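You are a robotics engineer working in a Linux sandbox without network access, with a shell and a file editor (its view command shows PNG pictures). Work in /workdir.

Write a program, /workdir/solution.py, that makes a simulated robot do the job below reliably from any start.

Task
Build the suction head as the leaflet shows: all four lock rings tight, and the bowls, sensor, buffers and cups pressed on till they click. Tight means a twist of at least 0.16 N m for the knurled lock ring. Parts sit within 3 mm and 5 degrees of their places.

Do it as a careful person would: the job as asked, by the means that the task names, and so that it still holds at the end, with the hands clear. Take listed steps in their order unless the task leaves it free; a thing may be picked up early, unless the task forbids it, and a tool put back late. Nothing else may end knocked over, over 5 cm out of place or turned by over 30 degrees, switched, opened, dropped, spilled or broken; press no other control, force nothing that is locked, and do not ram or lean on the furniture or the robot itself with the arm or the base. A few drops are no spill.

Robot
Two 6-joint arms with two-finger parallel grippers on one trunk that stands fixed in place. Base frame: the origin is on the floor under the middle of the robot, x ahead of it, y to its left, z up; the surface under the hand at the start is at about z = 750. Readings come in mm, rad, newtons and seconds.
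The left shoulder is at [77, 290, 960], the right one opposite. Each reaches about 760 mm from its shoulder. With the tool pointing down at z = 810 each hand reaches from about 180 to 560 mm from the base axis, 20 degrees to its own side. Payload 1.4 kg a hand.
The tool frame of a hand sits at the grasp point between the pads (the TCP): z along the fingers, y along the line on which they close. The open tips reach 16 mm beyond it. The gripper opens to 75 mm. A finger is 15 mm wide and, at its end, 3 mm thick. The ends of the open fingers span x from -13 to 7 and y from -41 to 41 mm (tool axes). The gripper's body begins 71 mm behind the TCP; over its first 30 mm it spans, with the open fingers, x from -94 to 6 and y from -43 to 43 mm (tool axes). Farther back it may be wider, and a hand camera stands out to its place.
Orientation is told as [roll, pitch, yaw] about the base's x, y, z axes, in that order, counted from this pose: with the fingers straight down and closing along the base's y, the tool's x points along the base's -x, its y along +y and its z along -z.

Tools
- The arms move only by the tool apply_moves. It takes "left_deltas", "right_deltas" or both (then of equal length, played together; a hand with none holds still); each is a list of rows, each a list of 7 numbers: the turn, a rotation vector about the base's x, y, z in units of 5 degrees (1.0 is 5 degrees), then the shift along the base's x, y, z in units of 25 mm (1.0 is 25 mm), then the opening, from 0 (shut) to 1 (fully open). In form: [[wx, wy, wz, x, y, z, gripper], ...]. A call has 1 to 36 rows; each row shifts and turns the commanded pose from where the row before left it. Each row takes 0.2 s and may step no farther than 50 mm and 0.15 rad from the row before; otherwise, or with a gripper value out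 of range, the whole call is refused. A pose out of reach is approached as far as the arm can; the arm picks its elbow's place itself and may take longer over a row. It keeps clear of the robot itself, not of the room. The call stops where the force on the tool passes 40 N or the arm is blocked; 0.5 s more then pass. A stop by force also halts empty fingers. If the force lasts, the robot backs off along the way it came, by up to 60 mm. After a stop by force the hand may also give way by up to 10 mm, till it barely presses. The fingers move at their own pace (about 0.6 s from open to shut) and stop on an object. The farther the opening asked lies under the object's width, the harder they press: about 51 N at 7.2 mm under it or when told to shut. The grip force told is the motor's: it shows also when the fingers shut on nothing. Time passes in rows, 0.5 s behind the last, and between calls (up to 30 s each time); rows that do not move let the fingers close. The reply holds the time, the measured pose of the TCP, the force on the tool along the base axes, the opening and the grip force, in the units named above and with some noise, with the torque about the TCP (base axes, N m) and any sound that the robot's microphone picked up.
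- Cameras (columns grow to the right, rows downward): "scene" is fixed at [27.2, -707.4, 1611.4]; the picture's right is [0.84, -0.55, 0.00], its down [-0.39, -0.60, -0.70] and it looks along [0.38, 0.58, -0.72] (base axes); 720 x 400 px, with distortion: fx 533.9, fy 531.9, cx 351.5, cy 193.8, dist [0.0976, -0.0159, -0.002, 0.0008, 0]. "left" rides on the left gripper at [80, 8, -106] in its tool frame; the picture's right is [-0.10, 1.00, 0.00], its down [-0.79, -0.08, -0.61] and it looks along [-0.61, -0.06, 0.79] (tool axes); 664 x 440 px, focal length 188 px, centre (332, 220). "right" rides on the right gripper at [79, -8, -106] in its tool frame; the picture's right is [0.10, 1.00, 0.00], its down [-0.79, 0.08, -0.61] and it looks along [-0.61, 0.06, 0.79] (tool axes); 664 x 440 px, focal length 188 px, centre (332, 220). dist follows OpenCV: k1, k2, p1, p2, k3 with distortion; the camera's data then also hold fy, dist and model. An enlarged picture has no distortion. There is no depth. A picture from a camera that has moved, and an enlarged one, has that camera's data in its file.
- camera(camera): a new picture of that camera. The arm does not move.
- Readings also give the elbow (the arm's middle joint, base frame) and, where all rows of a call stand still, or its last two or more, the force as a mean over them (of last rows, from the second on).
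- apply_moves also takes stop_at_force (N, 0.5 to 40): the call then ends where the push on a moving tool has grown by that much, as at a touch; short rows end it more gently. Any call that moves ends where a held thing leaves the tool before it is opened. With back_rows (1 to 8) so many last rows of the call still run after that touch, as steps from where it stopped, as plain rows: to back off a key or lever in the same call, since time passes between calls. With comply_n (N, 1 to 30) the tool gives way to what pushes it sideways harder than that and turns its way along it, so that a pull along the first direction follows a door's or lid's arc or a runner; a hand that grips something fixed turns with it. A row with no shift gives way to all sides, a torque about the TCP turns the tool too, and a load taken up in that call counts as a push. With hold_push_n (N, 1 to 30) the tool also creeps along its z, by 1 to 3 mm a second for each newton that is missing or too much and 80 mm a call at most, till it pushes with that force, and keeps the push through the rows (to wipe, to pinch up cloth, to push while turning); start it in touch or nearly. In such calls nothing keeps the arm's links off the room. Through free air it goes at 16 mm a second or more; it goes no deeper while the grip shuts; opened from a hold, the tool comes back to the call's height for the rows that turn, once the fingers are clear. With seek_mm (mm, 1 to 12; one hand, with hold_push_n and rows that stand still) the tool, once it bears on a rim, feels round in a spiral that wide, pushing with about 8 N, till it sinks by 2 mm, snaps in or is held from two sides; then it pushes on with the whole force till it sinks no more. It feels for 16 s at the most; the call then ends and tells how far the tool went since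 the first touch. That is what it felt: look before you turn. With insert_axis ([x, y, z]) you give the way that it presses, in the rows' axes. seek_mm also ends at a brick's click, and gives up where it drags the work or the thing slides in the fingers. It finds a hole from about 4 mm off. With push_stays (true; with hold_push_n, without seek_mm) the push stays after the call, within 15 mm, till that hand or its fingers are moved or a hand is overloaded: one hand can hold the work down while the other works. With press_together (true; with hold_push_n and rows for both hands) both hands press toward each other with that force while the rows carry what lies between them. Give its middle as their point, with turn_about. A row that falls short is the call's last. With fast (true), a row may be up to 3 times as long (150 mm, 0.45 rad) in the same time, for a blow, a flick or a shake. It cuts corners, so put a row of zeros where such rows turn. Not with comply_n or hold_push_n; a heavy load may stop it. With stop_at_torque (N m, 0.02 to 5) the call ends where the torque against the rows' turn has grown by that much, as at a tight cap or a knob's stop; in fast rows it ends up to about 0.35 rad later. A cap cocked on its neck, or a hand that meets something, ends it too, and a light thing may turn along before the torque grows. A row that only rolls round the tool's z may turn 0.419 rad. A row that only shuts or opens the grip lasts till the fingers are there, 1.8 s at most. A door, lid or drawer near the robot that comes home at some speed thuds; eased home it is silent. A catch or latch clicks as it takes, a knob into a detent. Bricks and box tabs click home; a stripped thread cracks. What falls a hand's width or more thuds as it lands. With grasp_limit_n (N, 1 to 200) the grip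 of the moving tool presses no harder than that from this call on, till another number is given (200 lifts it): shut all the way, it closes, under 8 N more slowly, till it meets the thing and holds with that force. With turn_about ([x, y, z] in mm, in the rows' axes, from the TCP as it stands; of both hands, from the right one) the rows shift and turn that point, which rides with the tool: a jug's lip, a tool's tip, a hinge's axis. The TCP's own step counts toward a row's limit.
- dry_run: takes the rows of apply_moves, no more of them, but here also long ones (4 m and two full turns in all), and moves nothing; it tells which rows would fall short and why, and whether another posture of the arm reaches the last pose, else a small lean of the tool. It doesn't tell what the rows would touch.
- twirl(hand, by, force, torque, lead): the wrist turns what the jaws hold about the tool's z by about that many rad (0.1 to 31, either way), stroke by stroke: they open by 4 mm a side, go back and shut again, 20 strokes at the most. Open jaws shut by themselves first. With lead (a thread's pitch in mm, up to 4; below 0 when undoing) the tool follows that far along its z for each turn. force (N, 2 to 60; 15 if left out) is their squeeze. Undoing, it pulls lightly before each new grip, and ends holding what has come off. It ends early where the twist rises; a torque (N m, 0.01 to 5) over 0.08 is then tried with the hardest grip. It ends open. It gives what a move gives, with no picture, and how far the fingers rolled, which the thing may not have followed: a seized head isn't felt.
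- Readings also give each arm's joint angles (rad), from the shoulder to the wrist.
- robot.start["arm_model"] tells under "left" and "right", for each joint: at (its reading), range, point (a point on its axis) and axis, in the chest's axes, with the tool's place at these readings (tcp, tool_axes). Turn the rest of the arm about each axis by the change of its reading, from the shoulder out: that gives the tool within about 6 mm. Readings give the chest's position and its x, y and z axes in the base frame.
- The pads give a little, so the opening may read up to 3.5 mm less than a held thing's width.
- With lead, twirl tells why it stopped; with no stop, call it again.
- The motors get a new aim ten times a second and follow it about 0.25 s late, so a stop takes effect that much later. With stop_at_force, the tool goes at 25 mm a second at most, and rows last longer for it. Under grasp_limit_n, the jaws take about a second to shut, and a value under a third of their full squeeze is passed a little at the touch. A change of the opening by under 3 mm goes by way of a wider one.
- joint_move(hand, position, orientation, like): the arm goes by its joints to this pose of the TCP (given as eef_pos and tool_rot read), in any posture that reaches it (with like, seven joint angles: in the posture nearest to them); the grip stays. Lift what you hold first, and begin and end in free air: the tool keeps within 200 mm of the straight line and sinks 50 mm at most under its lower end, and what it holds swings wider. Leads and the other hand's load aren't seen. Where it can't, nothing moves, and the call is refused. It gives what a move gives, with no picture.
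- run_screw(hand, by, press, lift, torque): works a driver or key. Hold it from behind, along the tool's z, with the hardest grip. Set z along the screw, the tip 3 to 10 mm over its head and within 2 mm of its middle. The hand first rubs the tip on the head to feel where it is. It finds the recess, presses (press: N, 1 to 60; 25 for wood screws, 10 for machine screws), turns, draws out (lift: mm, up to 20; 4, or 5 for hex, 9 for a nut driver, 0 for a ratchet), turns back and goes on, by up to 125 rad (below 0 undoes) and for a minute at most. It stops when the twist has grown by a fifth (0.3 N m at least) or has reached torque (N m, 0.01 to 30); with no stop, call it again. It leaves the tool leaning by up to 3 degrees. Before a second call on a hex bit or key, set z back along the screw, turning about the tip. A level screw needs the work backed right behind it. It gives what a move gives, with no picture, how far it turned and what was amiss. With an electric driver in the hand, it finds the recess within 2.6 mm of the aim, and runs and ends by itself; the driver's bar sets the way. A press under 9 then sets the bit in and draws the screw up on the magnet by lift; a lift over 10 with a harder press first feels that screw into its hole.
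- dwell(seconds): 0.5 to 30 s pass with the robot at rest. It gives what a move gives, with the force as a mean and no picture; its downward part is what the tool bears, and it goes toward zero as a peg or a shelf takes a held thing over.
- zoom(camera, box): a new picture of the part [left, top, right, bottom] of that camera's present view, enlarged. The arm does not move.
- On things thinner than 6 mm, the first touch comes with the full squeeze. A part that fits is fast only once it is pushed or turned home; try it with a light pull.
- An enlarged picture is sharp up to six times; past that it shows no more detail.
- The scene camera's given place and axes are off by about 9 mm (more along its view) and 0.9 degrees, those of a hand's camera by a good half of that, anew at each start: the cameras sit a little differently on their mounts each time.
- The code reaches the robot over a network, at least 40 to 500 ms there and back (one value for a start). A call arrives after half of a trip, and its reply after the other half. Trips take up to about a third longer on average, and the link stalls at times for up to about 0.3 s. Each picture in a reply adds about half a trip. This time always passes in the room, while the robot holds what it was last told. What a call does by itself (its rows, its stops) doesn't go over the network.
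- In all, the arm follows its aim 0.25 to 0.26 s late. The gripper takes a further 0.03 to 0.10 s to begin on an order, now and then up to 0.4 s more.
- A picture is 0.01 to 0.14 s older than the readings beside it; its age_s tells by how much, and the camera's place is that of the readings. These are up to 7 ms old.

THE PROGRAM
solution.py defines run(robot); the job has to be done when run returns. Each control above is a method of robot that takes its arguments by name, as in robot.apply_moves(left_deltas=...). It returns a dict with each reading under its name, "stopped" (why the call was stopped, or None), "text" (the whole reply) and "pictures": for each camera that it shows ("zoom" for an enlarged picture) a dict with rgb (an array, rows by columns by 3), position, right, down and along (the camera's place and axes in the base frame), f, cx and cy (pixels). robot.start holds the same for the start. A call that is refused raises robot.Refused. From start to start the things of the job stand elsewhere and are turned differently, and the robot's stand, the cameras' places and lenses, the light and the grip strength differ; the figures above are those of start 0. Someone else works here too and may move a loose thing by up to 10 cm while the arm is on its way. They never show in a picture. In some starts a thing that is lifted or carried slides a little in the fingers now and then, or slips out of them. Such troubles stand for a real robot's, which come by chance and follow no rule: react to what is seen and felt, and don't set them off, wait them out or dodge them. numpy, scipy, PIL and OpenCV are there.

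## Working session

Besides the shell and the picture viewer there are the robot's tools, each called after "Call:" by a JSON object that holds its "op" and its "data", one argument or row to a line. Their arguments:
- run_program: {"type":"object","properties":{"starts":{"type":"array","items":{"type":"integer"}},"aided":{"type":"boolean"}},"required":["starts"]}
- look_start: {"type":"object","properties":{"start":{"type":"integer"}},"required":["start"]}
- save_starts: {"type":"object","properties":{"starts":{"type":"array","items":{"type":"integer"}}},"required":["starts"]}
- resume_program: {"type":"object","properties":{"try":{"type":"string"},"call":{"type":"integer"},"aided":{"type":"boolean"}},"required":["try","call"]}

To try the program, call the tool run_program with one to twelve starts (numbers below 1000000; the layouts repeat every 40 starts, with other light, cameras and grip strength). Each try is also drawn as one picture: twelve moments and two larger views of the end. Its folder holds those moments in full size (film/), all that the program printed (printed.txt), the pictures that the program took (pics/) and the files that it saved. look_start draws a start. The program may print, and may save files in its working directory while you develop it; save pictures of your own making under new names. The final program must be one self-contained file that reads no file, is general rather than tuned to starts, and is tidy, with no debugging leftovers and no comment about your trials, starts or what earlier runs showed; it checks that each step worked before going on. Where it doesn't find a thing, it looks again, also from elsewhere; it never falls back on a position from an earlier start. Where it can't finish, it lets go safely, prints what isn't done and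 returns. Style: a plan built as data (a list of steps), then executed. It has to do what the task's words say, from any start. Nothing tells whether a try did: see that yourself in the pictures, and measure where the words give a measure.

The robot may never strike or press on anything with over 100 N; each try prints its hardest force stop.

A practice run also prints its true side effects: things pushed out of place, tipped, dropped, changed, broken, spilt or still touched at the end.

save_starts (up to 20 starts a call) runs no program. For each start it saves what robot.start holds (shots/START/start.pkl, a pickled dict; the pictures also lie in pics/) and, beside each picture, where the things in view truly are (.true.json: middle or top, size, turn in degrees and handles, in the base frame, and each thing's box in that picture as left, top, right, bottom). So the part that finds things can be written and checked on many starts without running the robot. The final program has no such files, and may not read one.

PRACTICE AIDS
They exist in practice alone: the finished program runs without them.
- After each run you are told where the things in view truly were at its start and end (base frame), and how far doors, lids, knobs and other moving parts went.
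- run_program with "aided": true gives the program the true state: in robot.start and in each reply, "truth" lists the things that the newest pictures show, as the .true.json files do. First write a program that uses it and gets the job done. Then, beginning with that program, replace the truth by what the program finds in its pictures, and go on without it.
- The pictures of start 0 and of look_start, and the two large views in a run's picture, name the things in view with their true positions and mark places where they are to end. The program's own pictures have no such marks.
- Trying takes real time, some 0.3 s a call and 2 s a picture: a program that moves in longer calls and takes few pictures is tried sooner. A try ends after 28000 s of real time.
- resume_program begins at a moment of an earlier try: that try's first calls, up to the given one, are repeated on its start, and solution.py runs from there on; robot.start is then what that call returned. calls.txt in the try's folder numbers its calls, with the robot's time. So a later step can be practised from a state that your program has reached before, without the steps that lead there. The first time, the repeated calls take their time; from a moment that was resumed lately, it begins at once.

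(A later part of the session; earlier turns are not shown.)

```bash
cd /workdir && ls && wc -l src/*.py && ls dev && cat dev/rec.py && cat dev/holdt.py && cat dev/full.py
```

```text
dev
pics
runs
shots
solution.py
src
src_018
start0
tile.py
tmp
    99 src/a_head.py
    50 src/b_model.py
   395 src/c_view.py
   204 src/c_xshape.py
   202 src/d_chain.py
    78 src/e_room.py
   144 src/e_search.py
   285 src/f_arm.py
   203 src/g_bench.py
   127 src/h_grasp.py
   190 src/i_hands.py
   231 src/j_plan.py
  2208 total
__pycache__
ba.py
ba2.py
both.py
build.py
cm.py
common.py
deck.py
devlog.py
dry.py
dry2.py
e.py
e1.py
e2.py
e3.py
e4.py
e5.py
e_dry.py
ed.py
fake.py
findt.py
fing.py
fing2.py
fits.py
fr1.py
full.py
holdt.py
jl.py
jr.py
kin1.py
kin2.py
lab.py
leaf.py
lib.py
noise.py
noise2.py
noise3.py
old_arm.py
p.py
p1.py
pins.py
plant.py
prof.py
rec.py
rect.py
replay.py
st.py
stiff.py
t1.py
t2.py
t3.py
t4.py
ticks.py
txt.py
where.py
x.py
"""reading recorded runs"""
from lib import *
import pickle
from x import tile
np.set_printoptions(precision=2,suppress=True,linewidth=200)
def calls(d):
    f=open(f'/workdir/runs/{d}/calls.pkl','rb');out=[]
    while True:
        try: out.append(pickle.load(f))
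        except (EOFError,pickle.UnpicklingError): return out
def shot(reply,cam=None):
    p=dict(reply['pictures'][cam] if cam else list(reply['pictures'].values())[0]);p['rgb']=cv2.imdecode(p['rgb'],cv2.IMREAD_UNCHANGED);return p
def fitlog(d):
    f=open(f'/workdir/runs/{d}/fits.pkl','rb');out=[]
    while True:
        try: out.append(pickle.load(f))
        except EOFError: return out
def views(d,tag=None,only=None):
    C=calls(d);out=[]
    import os
    base=restore(d,'0').arms[0].calibration.base if os.path.exists(f'/workdir/runs/{d}/ck_0.pkl') else None
    for r in pickle.load(open(f'/workdir/runs/{d}/views.pkl','rb')):
        if only is not None and r['n'] not in only: continue
        if tag and not any(t in r['tag'] for t in ([tag] if isinstance(tag,str) else tag)): continue
        v=View(shot(C[r['n']][2]),r['pose']);v.__dict__.update({k:x for k,x in r.items() if k!='pose'});v.truth=C[r['n']][2].get('truth')
        for side in (-1,1): v.hide(finger_corners(v.width,side),3,v.mount)
        v.hide(HAND_CORNERS,3,v.mount)
        if base is not None: v.hide_box(ROBOT_DECK+[[-4],[4]],base)
        v.bare=v.hidden.copy()
        out.append(v)
    return out
def dots(im,uv,col=(0,255,0),k=1,r=1.0):
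    for u in uv:
        if abs(u).max()<2000: cv2.circle(im,tuple(np.round((u*k+(k-1)/2)*8).astype(int).tolist()),int(8*r),col,-1,cv2.LINE_AA,3)
    return im
def overlay(w,k=2):
    return dots(cv2.resize(w.rgb,None,fx=k,fy=k,interpolation=cv2.INTER_CUBIC),w.project(fixture_outline(w.eye,True)[0]),k=k)
class _U(pickle.Unpickler):
    def persistent_load(s, i): return None
    def find_class(s, m, n):
        import lib
        return getattr(lib,n) if 'run_path' in m else super().find_class(m, n)
def restore(run,name): return _U(open(f'/workdir/runs/{run}/ck_{name}.pkl','rb')).load()[1]
"""holdt.py run...: the in-hand search from displaced guesses"""
from rec import *
import sys,io,contextlib
for d in sys.argv[1:]:
    F=fitlog(d);V={v.n:v for v in views(d,only={n for f in F if f[0] in('hold','confirm') for n in f[2]})};ref=None
    for tag,kind,ns,P in F:
        if tag!='hold': last=(ns[0],P); ref=None; k=0; continue
        v=V.pop(ns[0]);S=SHAPES[kind];tool=v.pose@inverse(v.mount);k+=1
        if k>2: continue
        if ref is None:
            h=inverse(V[last[0]].tool)@last[1];ref=pose_of(frame_along(unit(h[:3,2]*[1,0,1])),h[:3,3]*[1,0,1])
        v.uncover(0*v.hidden)
        for side in (-1,1): v.hide(np.maximum(finger_corners(v.width,side),[0,-100,-100]),3,v.mount)
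        o=[]
        for dz,t in ((0,0),(3,0),(7,0),(0,12)):
            E=shifted(tool@S.placed(carry(ref,S.middle),turn(t*DEG*Y)@ref[:3,2]),dz*Z)
            with contextlib.redirect_stdout(io.StringIO()): Q=S.slipped(v,E,tool)
            q=inverse(tool)@Q;m=carry(Q,S.middle)-carry(tool@ref,S.middle)
            o.append('%.2f>%.2f (%4.1f %4.1f %3.0f)'%(Part(kind,E).score([v]),Part(kind,Q).score([v]),np.hypot(*m[:2]),m[2],np.cross(ref[:3,2],q[:3,2])[1]*57))
        print(v.n,kind[:4],'tilt %3.0f'%np.degrees(np.arccos(-ref[2,2])),' '.join(o))

RESUME = None
SKIP = ()
LIMIT = 8
def main(robot):
    if RESUME:
        bench, first = restore(*RESUME)
        for arm in bench.arms: arm.take(robot.start) if arm.hand + '_eef_pos' in robot.start else 0
    else:
        bench, first = Bench(robot), 0; bench.survey()
    end = 'done'
    for k in range(first, len(PLAN)):
        if k in SKIP: continue
        checkpoint((bench, k), str(k)); print('STEP', k, PLAN[k], 't', bench.working.reply['t'])
        if not carry_out(robot, bench, PLAN[k]):
            end = 'FAILED at %d %s' % (k, PLAN[k]); break
    finish(robot, bench)
    import resource
    return end + ', troubles %d, not in %d, slid %d, MB %d' % (*(open('dev.txt').read().count(w) for w in ('TROUBLE', 'NOT IN', 'SLID')), resource.getrusage(0).ru_maxrss / 1000)
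```

```bash
cd /workdir && cat src/a_head.py src/b_model.py src/c_view.py
```

```text
"""Build the suction head as the leaflet shows.

All places are kept in the mat's frame: the origin lies on the mat under the
middle of the base plate, x points toward the leaflet, y to the left, z up.
Lengths are in mm, angles in rad.  Poses are 4 x 4 matrices.
"""
from dataclasses import dataclass
from functools import cache, cached_property

import cv2
import numpy as np
from scipy.linalg import block_diag
from scipy.spatial.transform import Rotation

cv2.setNumThreads(1)

X, Y, Z = np.eye(3)
DEG = np.pi / 180
TOOL_DOWN = np.diag([-1.0, 1.0, -1.0])


class Trouble(Exception):
    """A step did not work and has to be tried anew; around a place, things may have moved."""

    def __init__(self, reason, place=None):
        super().__init__(reason)
        self.place = place


# ---------------------------------------------------------------- geometry

def turn(vector):
    return Rotation.from_rotvec(np.reshape(vector, (-1, 3))).as_matrix().reshape(np.shape(vector) + (3,))


def turn_vector(matrix):
    return Rotation.from_matrix(matrix).as_rotvec()


def unit(v):
    return v / np.maximum(np.linalg.norm(v, axis=-1, keepdims=True), 1e-9)


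def angle_between(a, b):
    return np.arccos(np.clip(np.sum(a * b, axis=-1), -1, 1))


def pose_of(rotation=np.eye(3), place=(0, 0, 0)):
    rotation, place = np.asarray(rotation, float), np.asarray(place, float)
    pose = np.zeros(np.broadcast_shapes(rotation.shape[:-2], place.shape[:-1]) + (4, 4))
    pose[..., :3, :3], pose[..., :3, 3], pose[..., 3, 3] = rotation, place, 1
    return pose


def inverse(pose):
    back = np.swapaxes(pose[..., :3, :3], -1, -2)
    return pose_of(back, -(back @ pose[..., :3, 3:])[..., 0])


def carry(pose, points):
    """Points (n, 3) of a frame, in the frame that holds the pose (or each of the poses)."""
    return np.asarray(points, float) @ np.swapaxes(pose[..., :3, :3], -1, -2) + (
        pose[..., None, :3, 3] if pose.ndim > 2 else pose[:3, 3])


def shifted(pose, shift):
    return pose_of(pose[..., :3, :3], pose[..., :3, 3] + shift)


def nudged(pose, step):
    """The pose shifted by step[:3] and turned about its own origin by step[3:]."""
    return pose_of(turn(step[3:]) @ pose[:3, :3], pose[:3, 3] + step[:3])


def step_between(start, end):
    return np.r_[end[:3, 3] - start[:3, 3], turn_vector(end[:3, :3] @ start[:3, :3].T)]


def frame_along(axis):
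    """A rotation whose z is the axis."""
    return frame_toward(axis, np.where(np.abs(axis[..., :1]) < 0.8, X, Y))


def frame_toward(axis, toward):
    """A rotation whose z is the axis and whose x leans to the given side."""
    side = unit(np.cross(axis, toward))
    return np.stack([np.cross(side, axis), side, np.broadcast_to(axis, side.shape)], -1)


def level(azimuth):
    """Level unit vectors at these azimuths."""
    return np.stack([np.cos(azimuth), np.sin(azimuth), np.zeros(np.shape(azimuth))], -1)


def camera_pose(shot):
    axes = np.column_stack([shot["right"], shot["down"], shot["along"]])
    return pose_of(Rotation.from_matrix(axes).as_matrix(), shot["position"])


# ---------------------------------------------------------------- the kit

MAT_HEIGHT = 762.0
TABLE_Z = -12.0
TABLE_FRONT = -246.0
PLATE_Z = 32.0
MAT = np.array([[-200.0, -400.0, TABLE_Z], [90.0, 400.0, 0.0]])
PLATE = np.array([[-60.0, -120.0, PLATE_Z - 18], [60.0, 120.0, PLATE_Z]])
BAR = np.array([[-163.0, -76.0, 0.0], [-131.0, 76.0, 14.6]])
STEMS = [(38.0, 95.0), (38.0, -95.0), (-38.0, 95.0), (-38.0, -95.0)]
STEM_HEIGHT = 56.0
SEATS = [(30.0, 31.0), (30.0, -31.0)]
SENSOR_HOLE = (-34.0, 0.0)
BUFFER_HOLES = [(-34.0, 46.0), (-34.0, -46.0)]
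BAR_HOLES = [(-147.0, 60.0), (-147.0, 0.0), (-147.0, -60.0)]
PINS = [(5.5, 363.5), (5.5, 307), (5.5, 251), (5.5, 195), (-147, 280), (-147, 220),
        (-75.5, -200), (-75.5, -276), (-75.5, -352), (14.5, -352)]
LABEL = np.array([[-202.0, 239.0, TABLE_Z], [-186.0, 392.0, 0.0]])
AREA = np.array([[-252.0, -480.0], [156.0, 528.0]])
PATCH = 24.0
SURE = 0.47
PITCH = 1.25
TWIST = 0.2
WRIST_FRICTION = 0.13
COUNTS = {"spring": 4, "ring": 4, "filter": 2, "bowl": 2, "sensor": 1, "buffer": 2, "cup": 4}
ROBOT_DECK = np.array([[-85.0, -430.0, 790.0], [162.0, 430.0, 858.0]])
SHOULDERS = [(60.0, 300.0, 850.0), (60.0, -300.0, 850.0)]
HAND_CORNERS = np.array([(x, y, z) for x in (-94, 6) for y in (-45, 45) for z in (-68, -110)])


def ground_height(points):
    """The height of the table, the mat, the bar or the plate under each point."""
    x, y = points[..., 0], points[..., 1]
    height = np.full(x.shape, TABLE_Z)
    for low, high in (MAT, BAR, PLATE):
        height[(x > low[0]) & (x < high[0]) & (y > low[1]) & (y < high[1])] = high[2]
    return height


def on_open_mat(point, margin=16):
    return not ground_height(point + margin * level(np.arange(8) * np.pi / 4)).any()


def finger_corners(opening, side):
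    """Corners of one finger's hull in the tool frame."""
    outline = [(7, 16, 3), (-9, 16, 3), (7, -10, 8), (-36, -10, 8), (7, -55, 23), (-84, -55, 23),
               (7, -71, 23), (-98, -62, 23), (-98, -71, 23)]
    return np.array([(x, side * (opening / 2 + y), z) for x, z, thick in outline for y in (0, thick)])


# ---------------------------------------------------------------- pictures

class View:
    """A picture with its camera's pose in the mat's frame."""

    def __init__(self, shot, pose):
        self.rgb, self.f, self.pose = shot["rgb"], shot["f"], pose
        self.middle = np.array([shot["cx"], shot["cy"]]) - 0.5
        self.size = np.array(self.rgb.shape[1::-1])
        self.hidden = np.zeros(self.rgb.shape[:2], np.uint8)
        self.levels = {}

    @cached_property
    def image(self):
        return cv2.GaussianBlur(self.rgb.astype(np.float32), (0, 0), 0.7)

    @property
    def eye(self):
        return self.pose[:3, 3]

    def project(self, points, pose=None):
        """Pixels of points; those behind the camera land far outside."""
        pose = self.pose if pose is None else pose
        local = (points - pose[:3, 3]) @ pose[:3, :3]
        pixels = self.middle + self.f * local[..., :2] / np.maximum(local[..., 2:], 5)
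        return np.where(local[..., 2:] > 5, np.clip(pixels, -2e4, 2e4), -2e4)

    def rays(self, pixels):
        flat = (np.asarray(pixels) - self.middle) / self.f
        return np.concatenate([flat, np.ones(flat.shape[:-1] + (1,))], -1) @ self.pose[:3, :3].T

    def on_level(self, pixels, z):
        rays = self.rays(pixels)
        return self.eye + rays * ((z - self.eye[2]) / np.minimum(rays[..., 2:], -1e-3))

    def sample(self, image, pixels, outside=0):
        flat = pixels.reshape(len(pixels), -1, 2).astype(np.float32)
        values = cv2.remap(image, flat, None, cv2.INTER_LINEAR,
                           borderMode=cv2.BORDER_CONSTANT, borderValue=outside)
        return values.reshape(pixels.shape[:-1] + image.shape[2:])

    def within(self, pixels):
        return ((pixels >= 3) & (pixels < self.size - 4)).all(-1)

    def shows(self, pixels):
        cells = np.clip(pixels, 0, self.size - 1).astype(int)
        return self.within(pixels) & (self.hidden[cells[..., 1], cells[..., 0]] == 0)

    def hide(self, points, grow, pose=None):
        """Leave the hull of the points' image, grown by so many pixels, out of all fits."""
        pixels = self.project(points, pose)
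        if (pixels > -2e4).all():
            hull = cv2.convexHull(np.round(pixels).astype(np.int32))
            cv2.fillConvexPoly(self.hidden, hull, 1)
            cv2.polylines(self.hidden, [hull], True, 1, 2 * grow)
            for maps in self.levels.values():
                maps.cover(self.hidden)

    def hide_box(self, box, frame):
        """Leave out all that lies in the direction of a box, which may reach behind the camera."""
        pixels = np.stack(np.meshgrid(*(np.arange(0, count, 4) + 1.5 for count in self.size)), -1)
        ends = carry(inverse(frame), self.eye + 1000 * self.rays(pixels))
        covered = crosses_box(ends, carry(inverse(frame), self.eye), box).astype(np.uint8)
        self.uncover(self.hidden | cv2.resize(covered, self.size, interpolation=cv2.INTER_NEAREST))

    def uncover(self, hidden):
        """Take another mask of what is hidden."""
        self.hidden = hidden.copy()
        for maps in self.levels.values():
            maps.cover(self.hidden)

    def scale_at(self, point):
        """Pixels per mm at a point."""
        return self.f / max((point - self.eye) @ self.pose[:3, 2], 20)

    def maps(self, point):
        """The picture's edge and colour maps, at a size that suits things near a point."""
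        return self.level(int(np.clip(self.scale_at(point) / 1.6 + 0.3, 1, 5)))

    def level(self, shrink):
        if shrink not in self.levels:
            self.levels[shrink] = Maps(self, shrink)
        return self.levels[shrink]

    def normals(self, points, tangents):
        """Pixels of outline points, and the unit normals of the outline there."""
        pixels = self.project(points)
        along = unit(self.project(points + 0.1 * tangents) - pixels)
        return pixels, np.stack([-along[:, 1], along[:, 0]], -1)

    def edge_score(self, guesses, tangents, shrink):
        """How many points of each guess at an outline (guesses, points, 3) lie on fitting edges."""
        maps, normals = self.level(shrink), self.normals(guesses[0], tangents)[1]
        across = np.round(np.arctan2(normals[:, 1], normals[:, 0]) * 8 / np.pi).astype(int) % 8
        cells = maps.cells(self.project(guesses))
        return (maps.near.ravel()[cells * 8 + across] * maps.open.ravel()[cells]).sum(1) / 255

    def edges(self, points, tangents, reach, image=None):
        """Look across an outline for the picture's edges.

        Gives the offset of each edge in pixels, its strength, and how the
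        outline point's pixel moves across the edge with the point.
        """
        image = self.image if image is None else image
        pixels, normals = self.normals(points, tangents)
        spacing = max(0.5, reach / 10)
        steps = np.arange(-int(reach / spacing) - 2, int(reach / spacing) + 3) * spacing
        along = np.stack([normals[:, 1], -normals[:, 0]], -1)
        grid = (pixels[:, None, None] + normals[:, None, None] * steps[:, None, None]
                + along[:, None, None] * np.array([-1.5, 0, 1.5])[:, None])
        grid = np.clip(grid, 0, self.size - 1)
        profile = self.sample(image, grid).mean(2).reshape(len(points), len(steps), -1)
        slope = np.linalg.norm(profile[:, 2:] - profile[:, :-2], axis=2) / (2 * spacing)
        before, here, after = slope[:, :-2], slope[:, 1:-1], slope[:, 2:]
        steps = steps[2:-2]
        peaks = (here > before) & (here >= after)
        best = np.argmax(peaks * here * np.exp(-0.8 * (steps / reach) ** 2), axis=1)
        rows = np.arange(len(points))
        a, b, c = before[rows, best], here[rows, best], after[rows, best]
        offsets = steps[best] + spacing * np.clip(0.5 * (a - c) / (a - 2 * b + c - 1e-6), -0.5, 0.5)
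        strength = b * peaks.any(1) * self.shows(pixels)
        local = (points - self.eye) @ self.pose[:3, :3]
        depth = np.maximum(local[:, 2:], 5)
        pull = np.c_[normals, -(normals * local[:, :2]).sum(1, keepdims=True) / depth] * self.f / depth
        return offsets, strength, pull @ self.pose[:3, :3].T


def ramp(values, zero, one):
    return np.clip((values - zero) / (one - zero), 0, 1)


def colour_map(rgb, colour):
    """How well each pixel fits a colour, from 0 to 1."""
    red, green, blue = np.moveaxis(rgb.astype(np.float32), -1, 0)
    top = np.maximum(np.maximum(red, green), blue)
    if colour == "dark":
        return ramp(top, 105, 75) * ramp(top - np.minimum(red, blue), 30, 18)
    if colour == "pale":
        return ramp(top, 45, 70) * ramp(np.abs(blue - red) / (top + 10), 0.4, 0.25)
    if colour == "cool":
        return ramp(top, 25, 45) * ramp((red - blue) / (top + 10), 0.3, 0.15)
    hue = (green - blue) / np.maximum(red - blue, 1)
    low, high = {"red": (-0.5, 0.13), "orange": (0.2, 0.5), "yellow": (0.6, 1.1)}[colour]
    return (ramp((red - blue) / (red + 15), 0.25, 0.45)
            * ramp(hue, low - 0.08, low) * ramp(hue, high + 0.08, high))


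class Maps:
    """For scoring guesses: how near each pixel is to an edge of each of eight directions."""

    def __init__(self, view, shrink):
        self.shrink = shrink
        width, height = view.size // shrink
        self.rgb = cv2.resize(view.rgb[:height * shrink, :width * shrink], (width, height),
                              interpolation=cv2.INTER_AREA)
        self.cover(view.hidden)
        tone = cv2.GaussianBlur(20 * np.sqrt(self.rgb.astype(np.float32) + 12), (0, 0), 0.8)
        dx, dy = cv2.Sobel(tone, -1, 1, 0) / 8, cv2.Sobel(tone, -1, 0, 1) / 8
        xx, xy, yy = (dx * dx).sum(-1), (dx * dy).sum(-1), (dy * dy).sum(-1)
        strength = np.sqrt(xx + yy)
        sharp = np.maximum(strength - 0.6 * cv2.medianBlur(np.minimum(strength * 8, 255).astype(np.uint8), 9) / 8, 0)
        thin = cv2.Canny((dx * 32).astype(np.int16), (dy * 32).astype(np.int16), 16, 24, L2gradient=True) > 0
        self.ridges = thin * ramp(np.log(sharp + 0.1), np.log(0.9), np.log(5.0)).astype(np.float32)
        angle = np.arctan2(2 * xy, xx - yy) / 2
        channels = []
        for direction in np.arange(8) * np.pi / 8:
            near = self.ridges * ramp(np.cos(2 * (angle - direction)), 0.5, 0.87).astype(np.float32)
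            spread = near
            for grow, keep in enumerate((0.85, 0.6, 0.4, 0.22)):
                spread = cv2.dilate(spread, cv2.getStructuringElement(grow % 2, (3, 3)))
                near = np.maximum(near, keep * spread)
            channels.append((255 * near).astype(np.uint8))
        self.near = np.stack(channels, -1)
        self.colours = {}

    def cover(self, hidden):
        height, width = self.rgb.shape[:2]
        hidden = hidden[self.shrink // 2::self.shrink, self.shrink // 2::self.shrink]
        self.open = np.pad(hidden[1:height - 1, 1:width - 1] == 0, 1)

    def colour(self, name):
        if name not in self.colours:
            fit = cv2.morphologyEx(colour_map(self.rgb, name), cv2.MORPH_CLOSE, np.ones((3, 3), np.uint8))
            if name == "red":
                for blob in cv2.findContours((fit > 0.5).astype(np.uint8), cv2.RETR_EXTERNAL, cv2.CHAIN_APPROX_SIMPLE)[0]:
                    cv2.fillConvexPoly(fit, cv2.convexHull(blob), 1.0)
            self.colours[name] = fit.astype(np.float16)
        return self.colours[name]

    def cells(self, pixels):
        """Flat indices of the view's pixels in these maps."""
        height, width = self.open.shape
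        cells = (pixels + 0.5) * np.float32(1 / self.shrink)
        return (np.clip(cells[..., 1], 0, height - 1).astype(np.int32) * width
                + np.clip(cells[..., 0], 0, width - 1).astype(np.int32))


def line_points(start, end, count, margin=0.06):
    start, end = np.asarray(start, float), np.asarray(end, float)
    shares = np.linspace(margin, 1 - margin, count)[:, None]
    return start + (end - start) * shares, np.tile(unit(end - start), (count, 1))


def arc_points(centre, radius, count, middle=0.0, half=np.pi):
    angles = middle + half * ((np.arange(count) + 0.5) * 2 / count - 1)
    return np.asarray(centre, float) + radius * level(angles), level(angles + np.pi / 2)


def joined(pieces):
    return tuple(np.concatenate(column) for column in zip(*pieces))


def robust_solve(slopes, offsets, weights, scale, prior, gap):
    """The step that best meets the offsets and a prior (information, gap to its mean)."""
    step = np.zeros(slopes.shape[1])
    for widen in (3.0, 2.0, 1.4, 1.0, 1.0):
        trust = weights / (1 + ((offsets - slopes @ step) / (scale * widen)) ** 2) ** 2
        information = slopes.T @ (slopes * trust[:, None])
        step = np.linalg.solve(information + prior, slopes.T @ (trust * offsets) + prior @ gap)
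    return step, information


def crosses_box(points, eye, box):
    """Whether the box stands between each point and the eye."""
    rays = eye - points
    ends = np.array([(corner - points) / np.where(np.abs(rays) < 1e-9, 1e-9, rays) for corner in box])
    return np.maximum(ends.min(0).max(-1), 0.004) < np.minimum(ends.max(0).min(-1), 1)


def box_outline(box, eye, spacing, rims=True):
    """The edges of a box's top and, of the sides that face the eye, the lower ones.

    Without rims the upper edges of those sides are left out."""
    pieces = []
    for axis in (0, 1):
        for end, outward in ((0, -1), (1, 1)):
            start, stop = box[0].copy(), box[1].copy()
            start[axis] = stop[axis] = box[end, axis]
            facing = (eye[axis] - start[axis]) * outward > 0 and box[0, 2] < box[1, 2]
            for z in box[:1 + rims, 2] if facing else box[1:, 2]:
                start[2] = stop[2] = z
                length = np.linalg.norm(stop - start)
                pieces.append(line_points(start, stop, int(length / spacing), 4 / length))
    return pieces


def post_outline(foot, radius, low, high, eye):
    """The two side edges of an upright post."""
    facing = np.arctan2(eye[1] - foot[1], eye[0] - foot[0])
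    half = np.arccos(min(1.0, radius / np.hypot(*(eye - foot)[:2])))
    return [line_points(side + low * Z, side + high * Z, int((high - low) / 4) + 1)
            for side in foot + radius * level(facing + np.array([-half, half]))]


def fixture_outline(eye):
    """Points and tangents on the edges of the mat, the plate and the bar."""
    pieces = (box_outline(MAT - 1.2 * Z, eye, 10, False) + box_outline(PLATE[[0, 1]] * [1, 1, 0] + PLATE_Z * Z, eye, 5)
              + box_outline(BAR * [1, 1, 0] + BAR[1, 2] * Z, eye, 8))
    pieces += [arc_points((*hole, PLATE_Z), 5.0, 10) for hole in BUFFER_HOLES]
    pieces.append(arc_points((*SENSOR_HOLE, PLATE_Z), 7.0, 12))
    for x, y in SEATS:
        pieces.append(arc_points((x, y, PLATE_Z), 12.85, 10, np.arctan2(eye[1] - y, eye[0] - x), 1.3))
    for x, y in STEMS:
        for radius, low, high in ((3.9, 4, 24), (3.3, 44, 54)):
            pieces += post_outline(np.array([x, y, PLATE_Z]), radius, low, high, eye)
    points, tangents = joined(pieces)
    clear = ~crosses_box(points, eye, PLATE + [[0.5], [-0.5]])
    return points[clear], tangents[clear]


def finger_outline(opening):
    """Points and tangents on the edges of the fingers that their camera sees, in the tool frame."""
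    lines = [((8, 1.8, 12), (8.3, 5.25, -8), 10), ((9.4, 6, -15), (10, 13.9, -35), 6), ((6, 0.5, 16), (6, 2, 16), 5),
             ((2, 0, 16), (-6, 0.15, 16), 4), ((-11.9, -0.25, 8), (-37.3, 1.3, -20), 6)]
    return joined([line_points(*((np.array(end) + opening / 2 * Y) * [1, side, 1] for end in ends), count)
                   for side in (-1, 1) for *ends, count in lines])


def blueness(rgb):
    """How blue each pixel is against its brightness: about 0.3 on the mat, 0 on grey."""
    rgb = rgb.astype(np.float32)
    return (rgb[..., 2] - rgb[..., 0]) / (rgb[..., 2] + rgb[..., 0] + 25)


def mat_evidence(rgb):
    """1 where a pixel is as blue as the mat, -1 where it is light and not blue, else near 0."""
    rgb = cv2.GaussianBlur(rgb.astype(np.float32), (0, 0), 1.0)
    blue = np.clip((blueness(rgb) - 0.14) / 0.05, -1, 1)
    light = np.clip(rgb.max(-1) / 60 - 0.9, 0.1, 1)
    return np.where(blue > 0, blue, blue * light).astype(np.float32)


def mat_pattern(spacing):
    """Points in the mat's frame, with 1 where they are blue and -1 where they are not."""
    x, y = np.meshgrid(np.arange(MAT[0, 0] - 40, MAT[1, 0] + 40, spacing) + spacing / 2,
                       np.arange(MAT[0, 1] - 60, MAT[1, 1] + 60, spacing) + spacing / 2)
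    points = np.c_[x.ravel(), y.ravel(), np.zeros(x.size)]
    signs = -np.ones(len(points))
    for box, sign in ((MAT, 1), (PLATE, -1), (BAR, -1)):
        inside = ((points[:, :2] > box[0, :2]) & (points[:, :2] < box[1, :2])).all(1)
        signs[inside], points[inside, 2] = sign, box[1, 2]
    return points, signs


def find_mat(shots):
    """The mat's rough pose in the robot's base frame, from its blue in several pictures."""
    cell, low = 8.0, np.array([-300.0, -1100.0])
    x, y = np.meshgrid(np.arange(190), np.arange(275))
    ground = np.stack([low[0] + x * cell, low[1] + y * cell, np.full(x.shape, MAT_HEIGHT)], -1)
    evidence = np.zeros(x.shape, np.float32)
    for shot in shots:
        view = View(shot, camera_pose(shot))
        seen = view.sample(mat_evidence(view.rgb), view.project(ground))
        evidence += np.where(seen > 0, seen, 0.5 * seen) * (ground[..., 0] > 60)
    points, signs = mat_pattern(cell / 2)
    best = (-np.inf, None)
    for yaw in np.arange(-70, 71, 2) * DEG:
        cells = np.round(points @ turn(yaw * Z).T / cell).astype(int) + 70
        pattern = np.zeros((141, 141), np.float32)
        np.add.at(pattern, (cells[:, 1], cells[:, 0]), signs)
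        _, score, _, at = cv2.minMaxLoc(cv2.filter2D(evidence, -1, pattern, borderType=cv2.BORDER_CONSTANT))
        if score > best[0]:
            best = (score, pose_of(turn(yaw * Z), [*(low + np.array(at) * cell), MAT_HEIGHT]))
    return best[1]


def search_pose(view, spread, score, rounds):
    """Move a view to the pose that scores best among tries around it; spread is its covariance.

    score takes a function from points to their pixels in each try, and the round's number.
    """
    generator = np.random.default_rng(0)
    root, mean = np.linalg.cholesky(spread), np.zeros(6)
    scatter = 1.3 * np.eye(6)
    for number in range(rounds):
        tries = mean + generator.standard_normal((200, 6)) @ scatter.T
        steps = tries @ root.T
        back = inverse(pose_of(turn(steps[:, 3:]) @ view.pose[:3, :3], view.eye + steps[:, :3]))

        def project(points):
            local = carry(back, points)
            return view.middle + view.f * local[..., :2] / np.maximum(local[..., 2:], 5)

        elite = tries[np.argsort(2 * (tries ** 2).sum(1) - score(project, number))[:20]]
        scatter = np.linalg.cholesky(0.7 * np.cov(elite.T) + 0.3 * scatter @ scatter.T)
        mean = elite.mean(0)
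    view.pose = nudged(view.pose, root @ mean)


def align_by_blue(view, spread):
    """Bring a view near its true pose by the mat's blue."""
    evidence = mat_evidence(view.rgb) * (view.hidden == 0)
    points, signs = mat_pattern(14.0)

    def score(project, number):
        seen = view.sample(cv2.GaussianBlur(evidence, (0, 0), 5.5 - number / 2), project(points))
        return seen @ signs - 0.5 * np.abs(seen).sum(1)

    search_pose(view, spread, score, 9)


def align_by_edges(view, spread, points, tangents):
    """Bring a view near its true pose by the edges of an outline."""
    pixels, normals = view.normals(points, tangents)
    shown = view.shows(pixels)
    across = np.round(np.arctan2(normals[shown, 1], normals[shown, 0]) * 8 / np.pi).astype(int) % 8
    coarse = 4 if view.f > 300 else 2

    def score(project, number):
        maps = view.level(max(coarse >> number // 4, 1))
        return maps.near.ravel()[maps.cells(project(points[shown])) * 8 + across].sum(1) * 2.0 / max(len(across), 60)

    search_pose(view, spread, score, 11)


def align_to_outline(view, expected, spread, reaches, outline=fixture_outline):
    """Fit a view's pose to the edges of an outline, which is a function of the eye.

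    Gives the information gained on the pose, and the share of the edges in
    sight that were found.
    """
    prior = np.linalg.inv(spread)
    for reach in reaches:
        points, tangents = outline(view.eye)
        offsets, strength, pull = view.edges(points, tangents, reach)
        slopes = np.c_[-pull, np.cross(pull, points - view.eye)]
        scale = max(0.5, reach / 5)
        weights = ramp(strength, 1, 5) / (2.5 * scale) ** 2
        step, information = robust_solve(slopes, offsets, weights, scale, prior,
                                         step_between(view.pose, expected))
        view.pose = nudged(view.pose, step)
    found = (np.abs(offsets - slopes @ step) < 0.7 + view.f / 1000) & (strength > 1.5)
    return information, found.sum() / max(view.shows(view.project(points)).sum(), 25)
```

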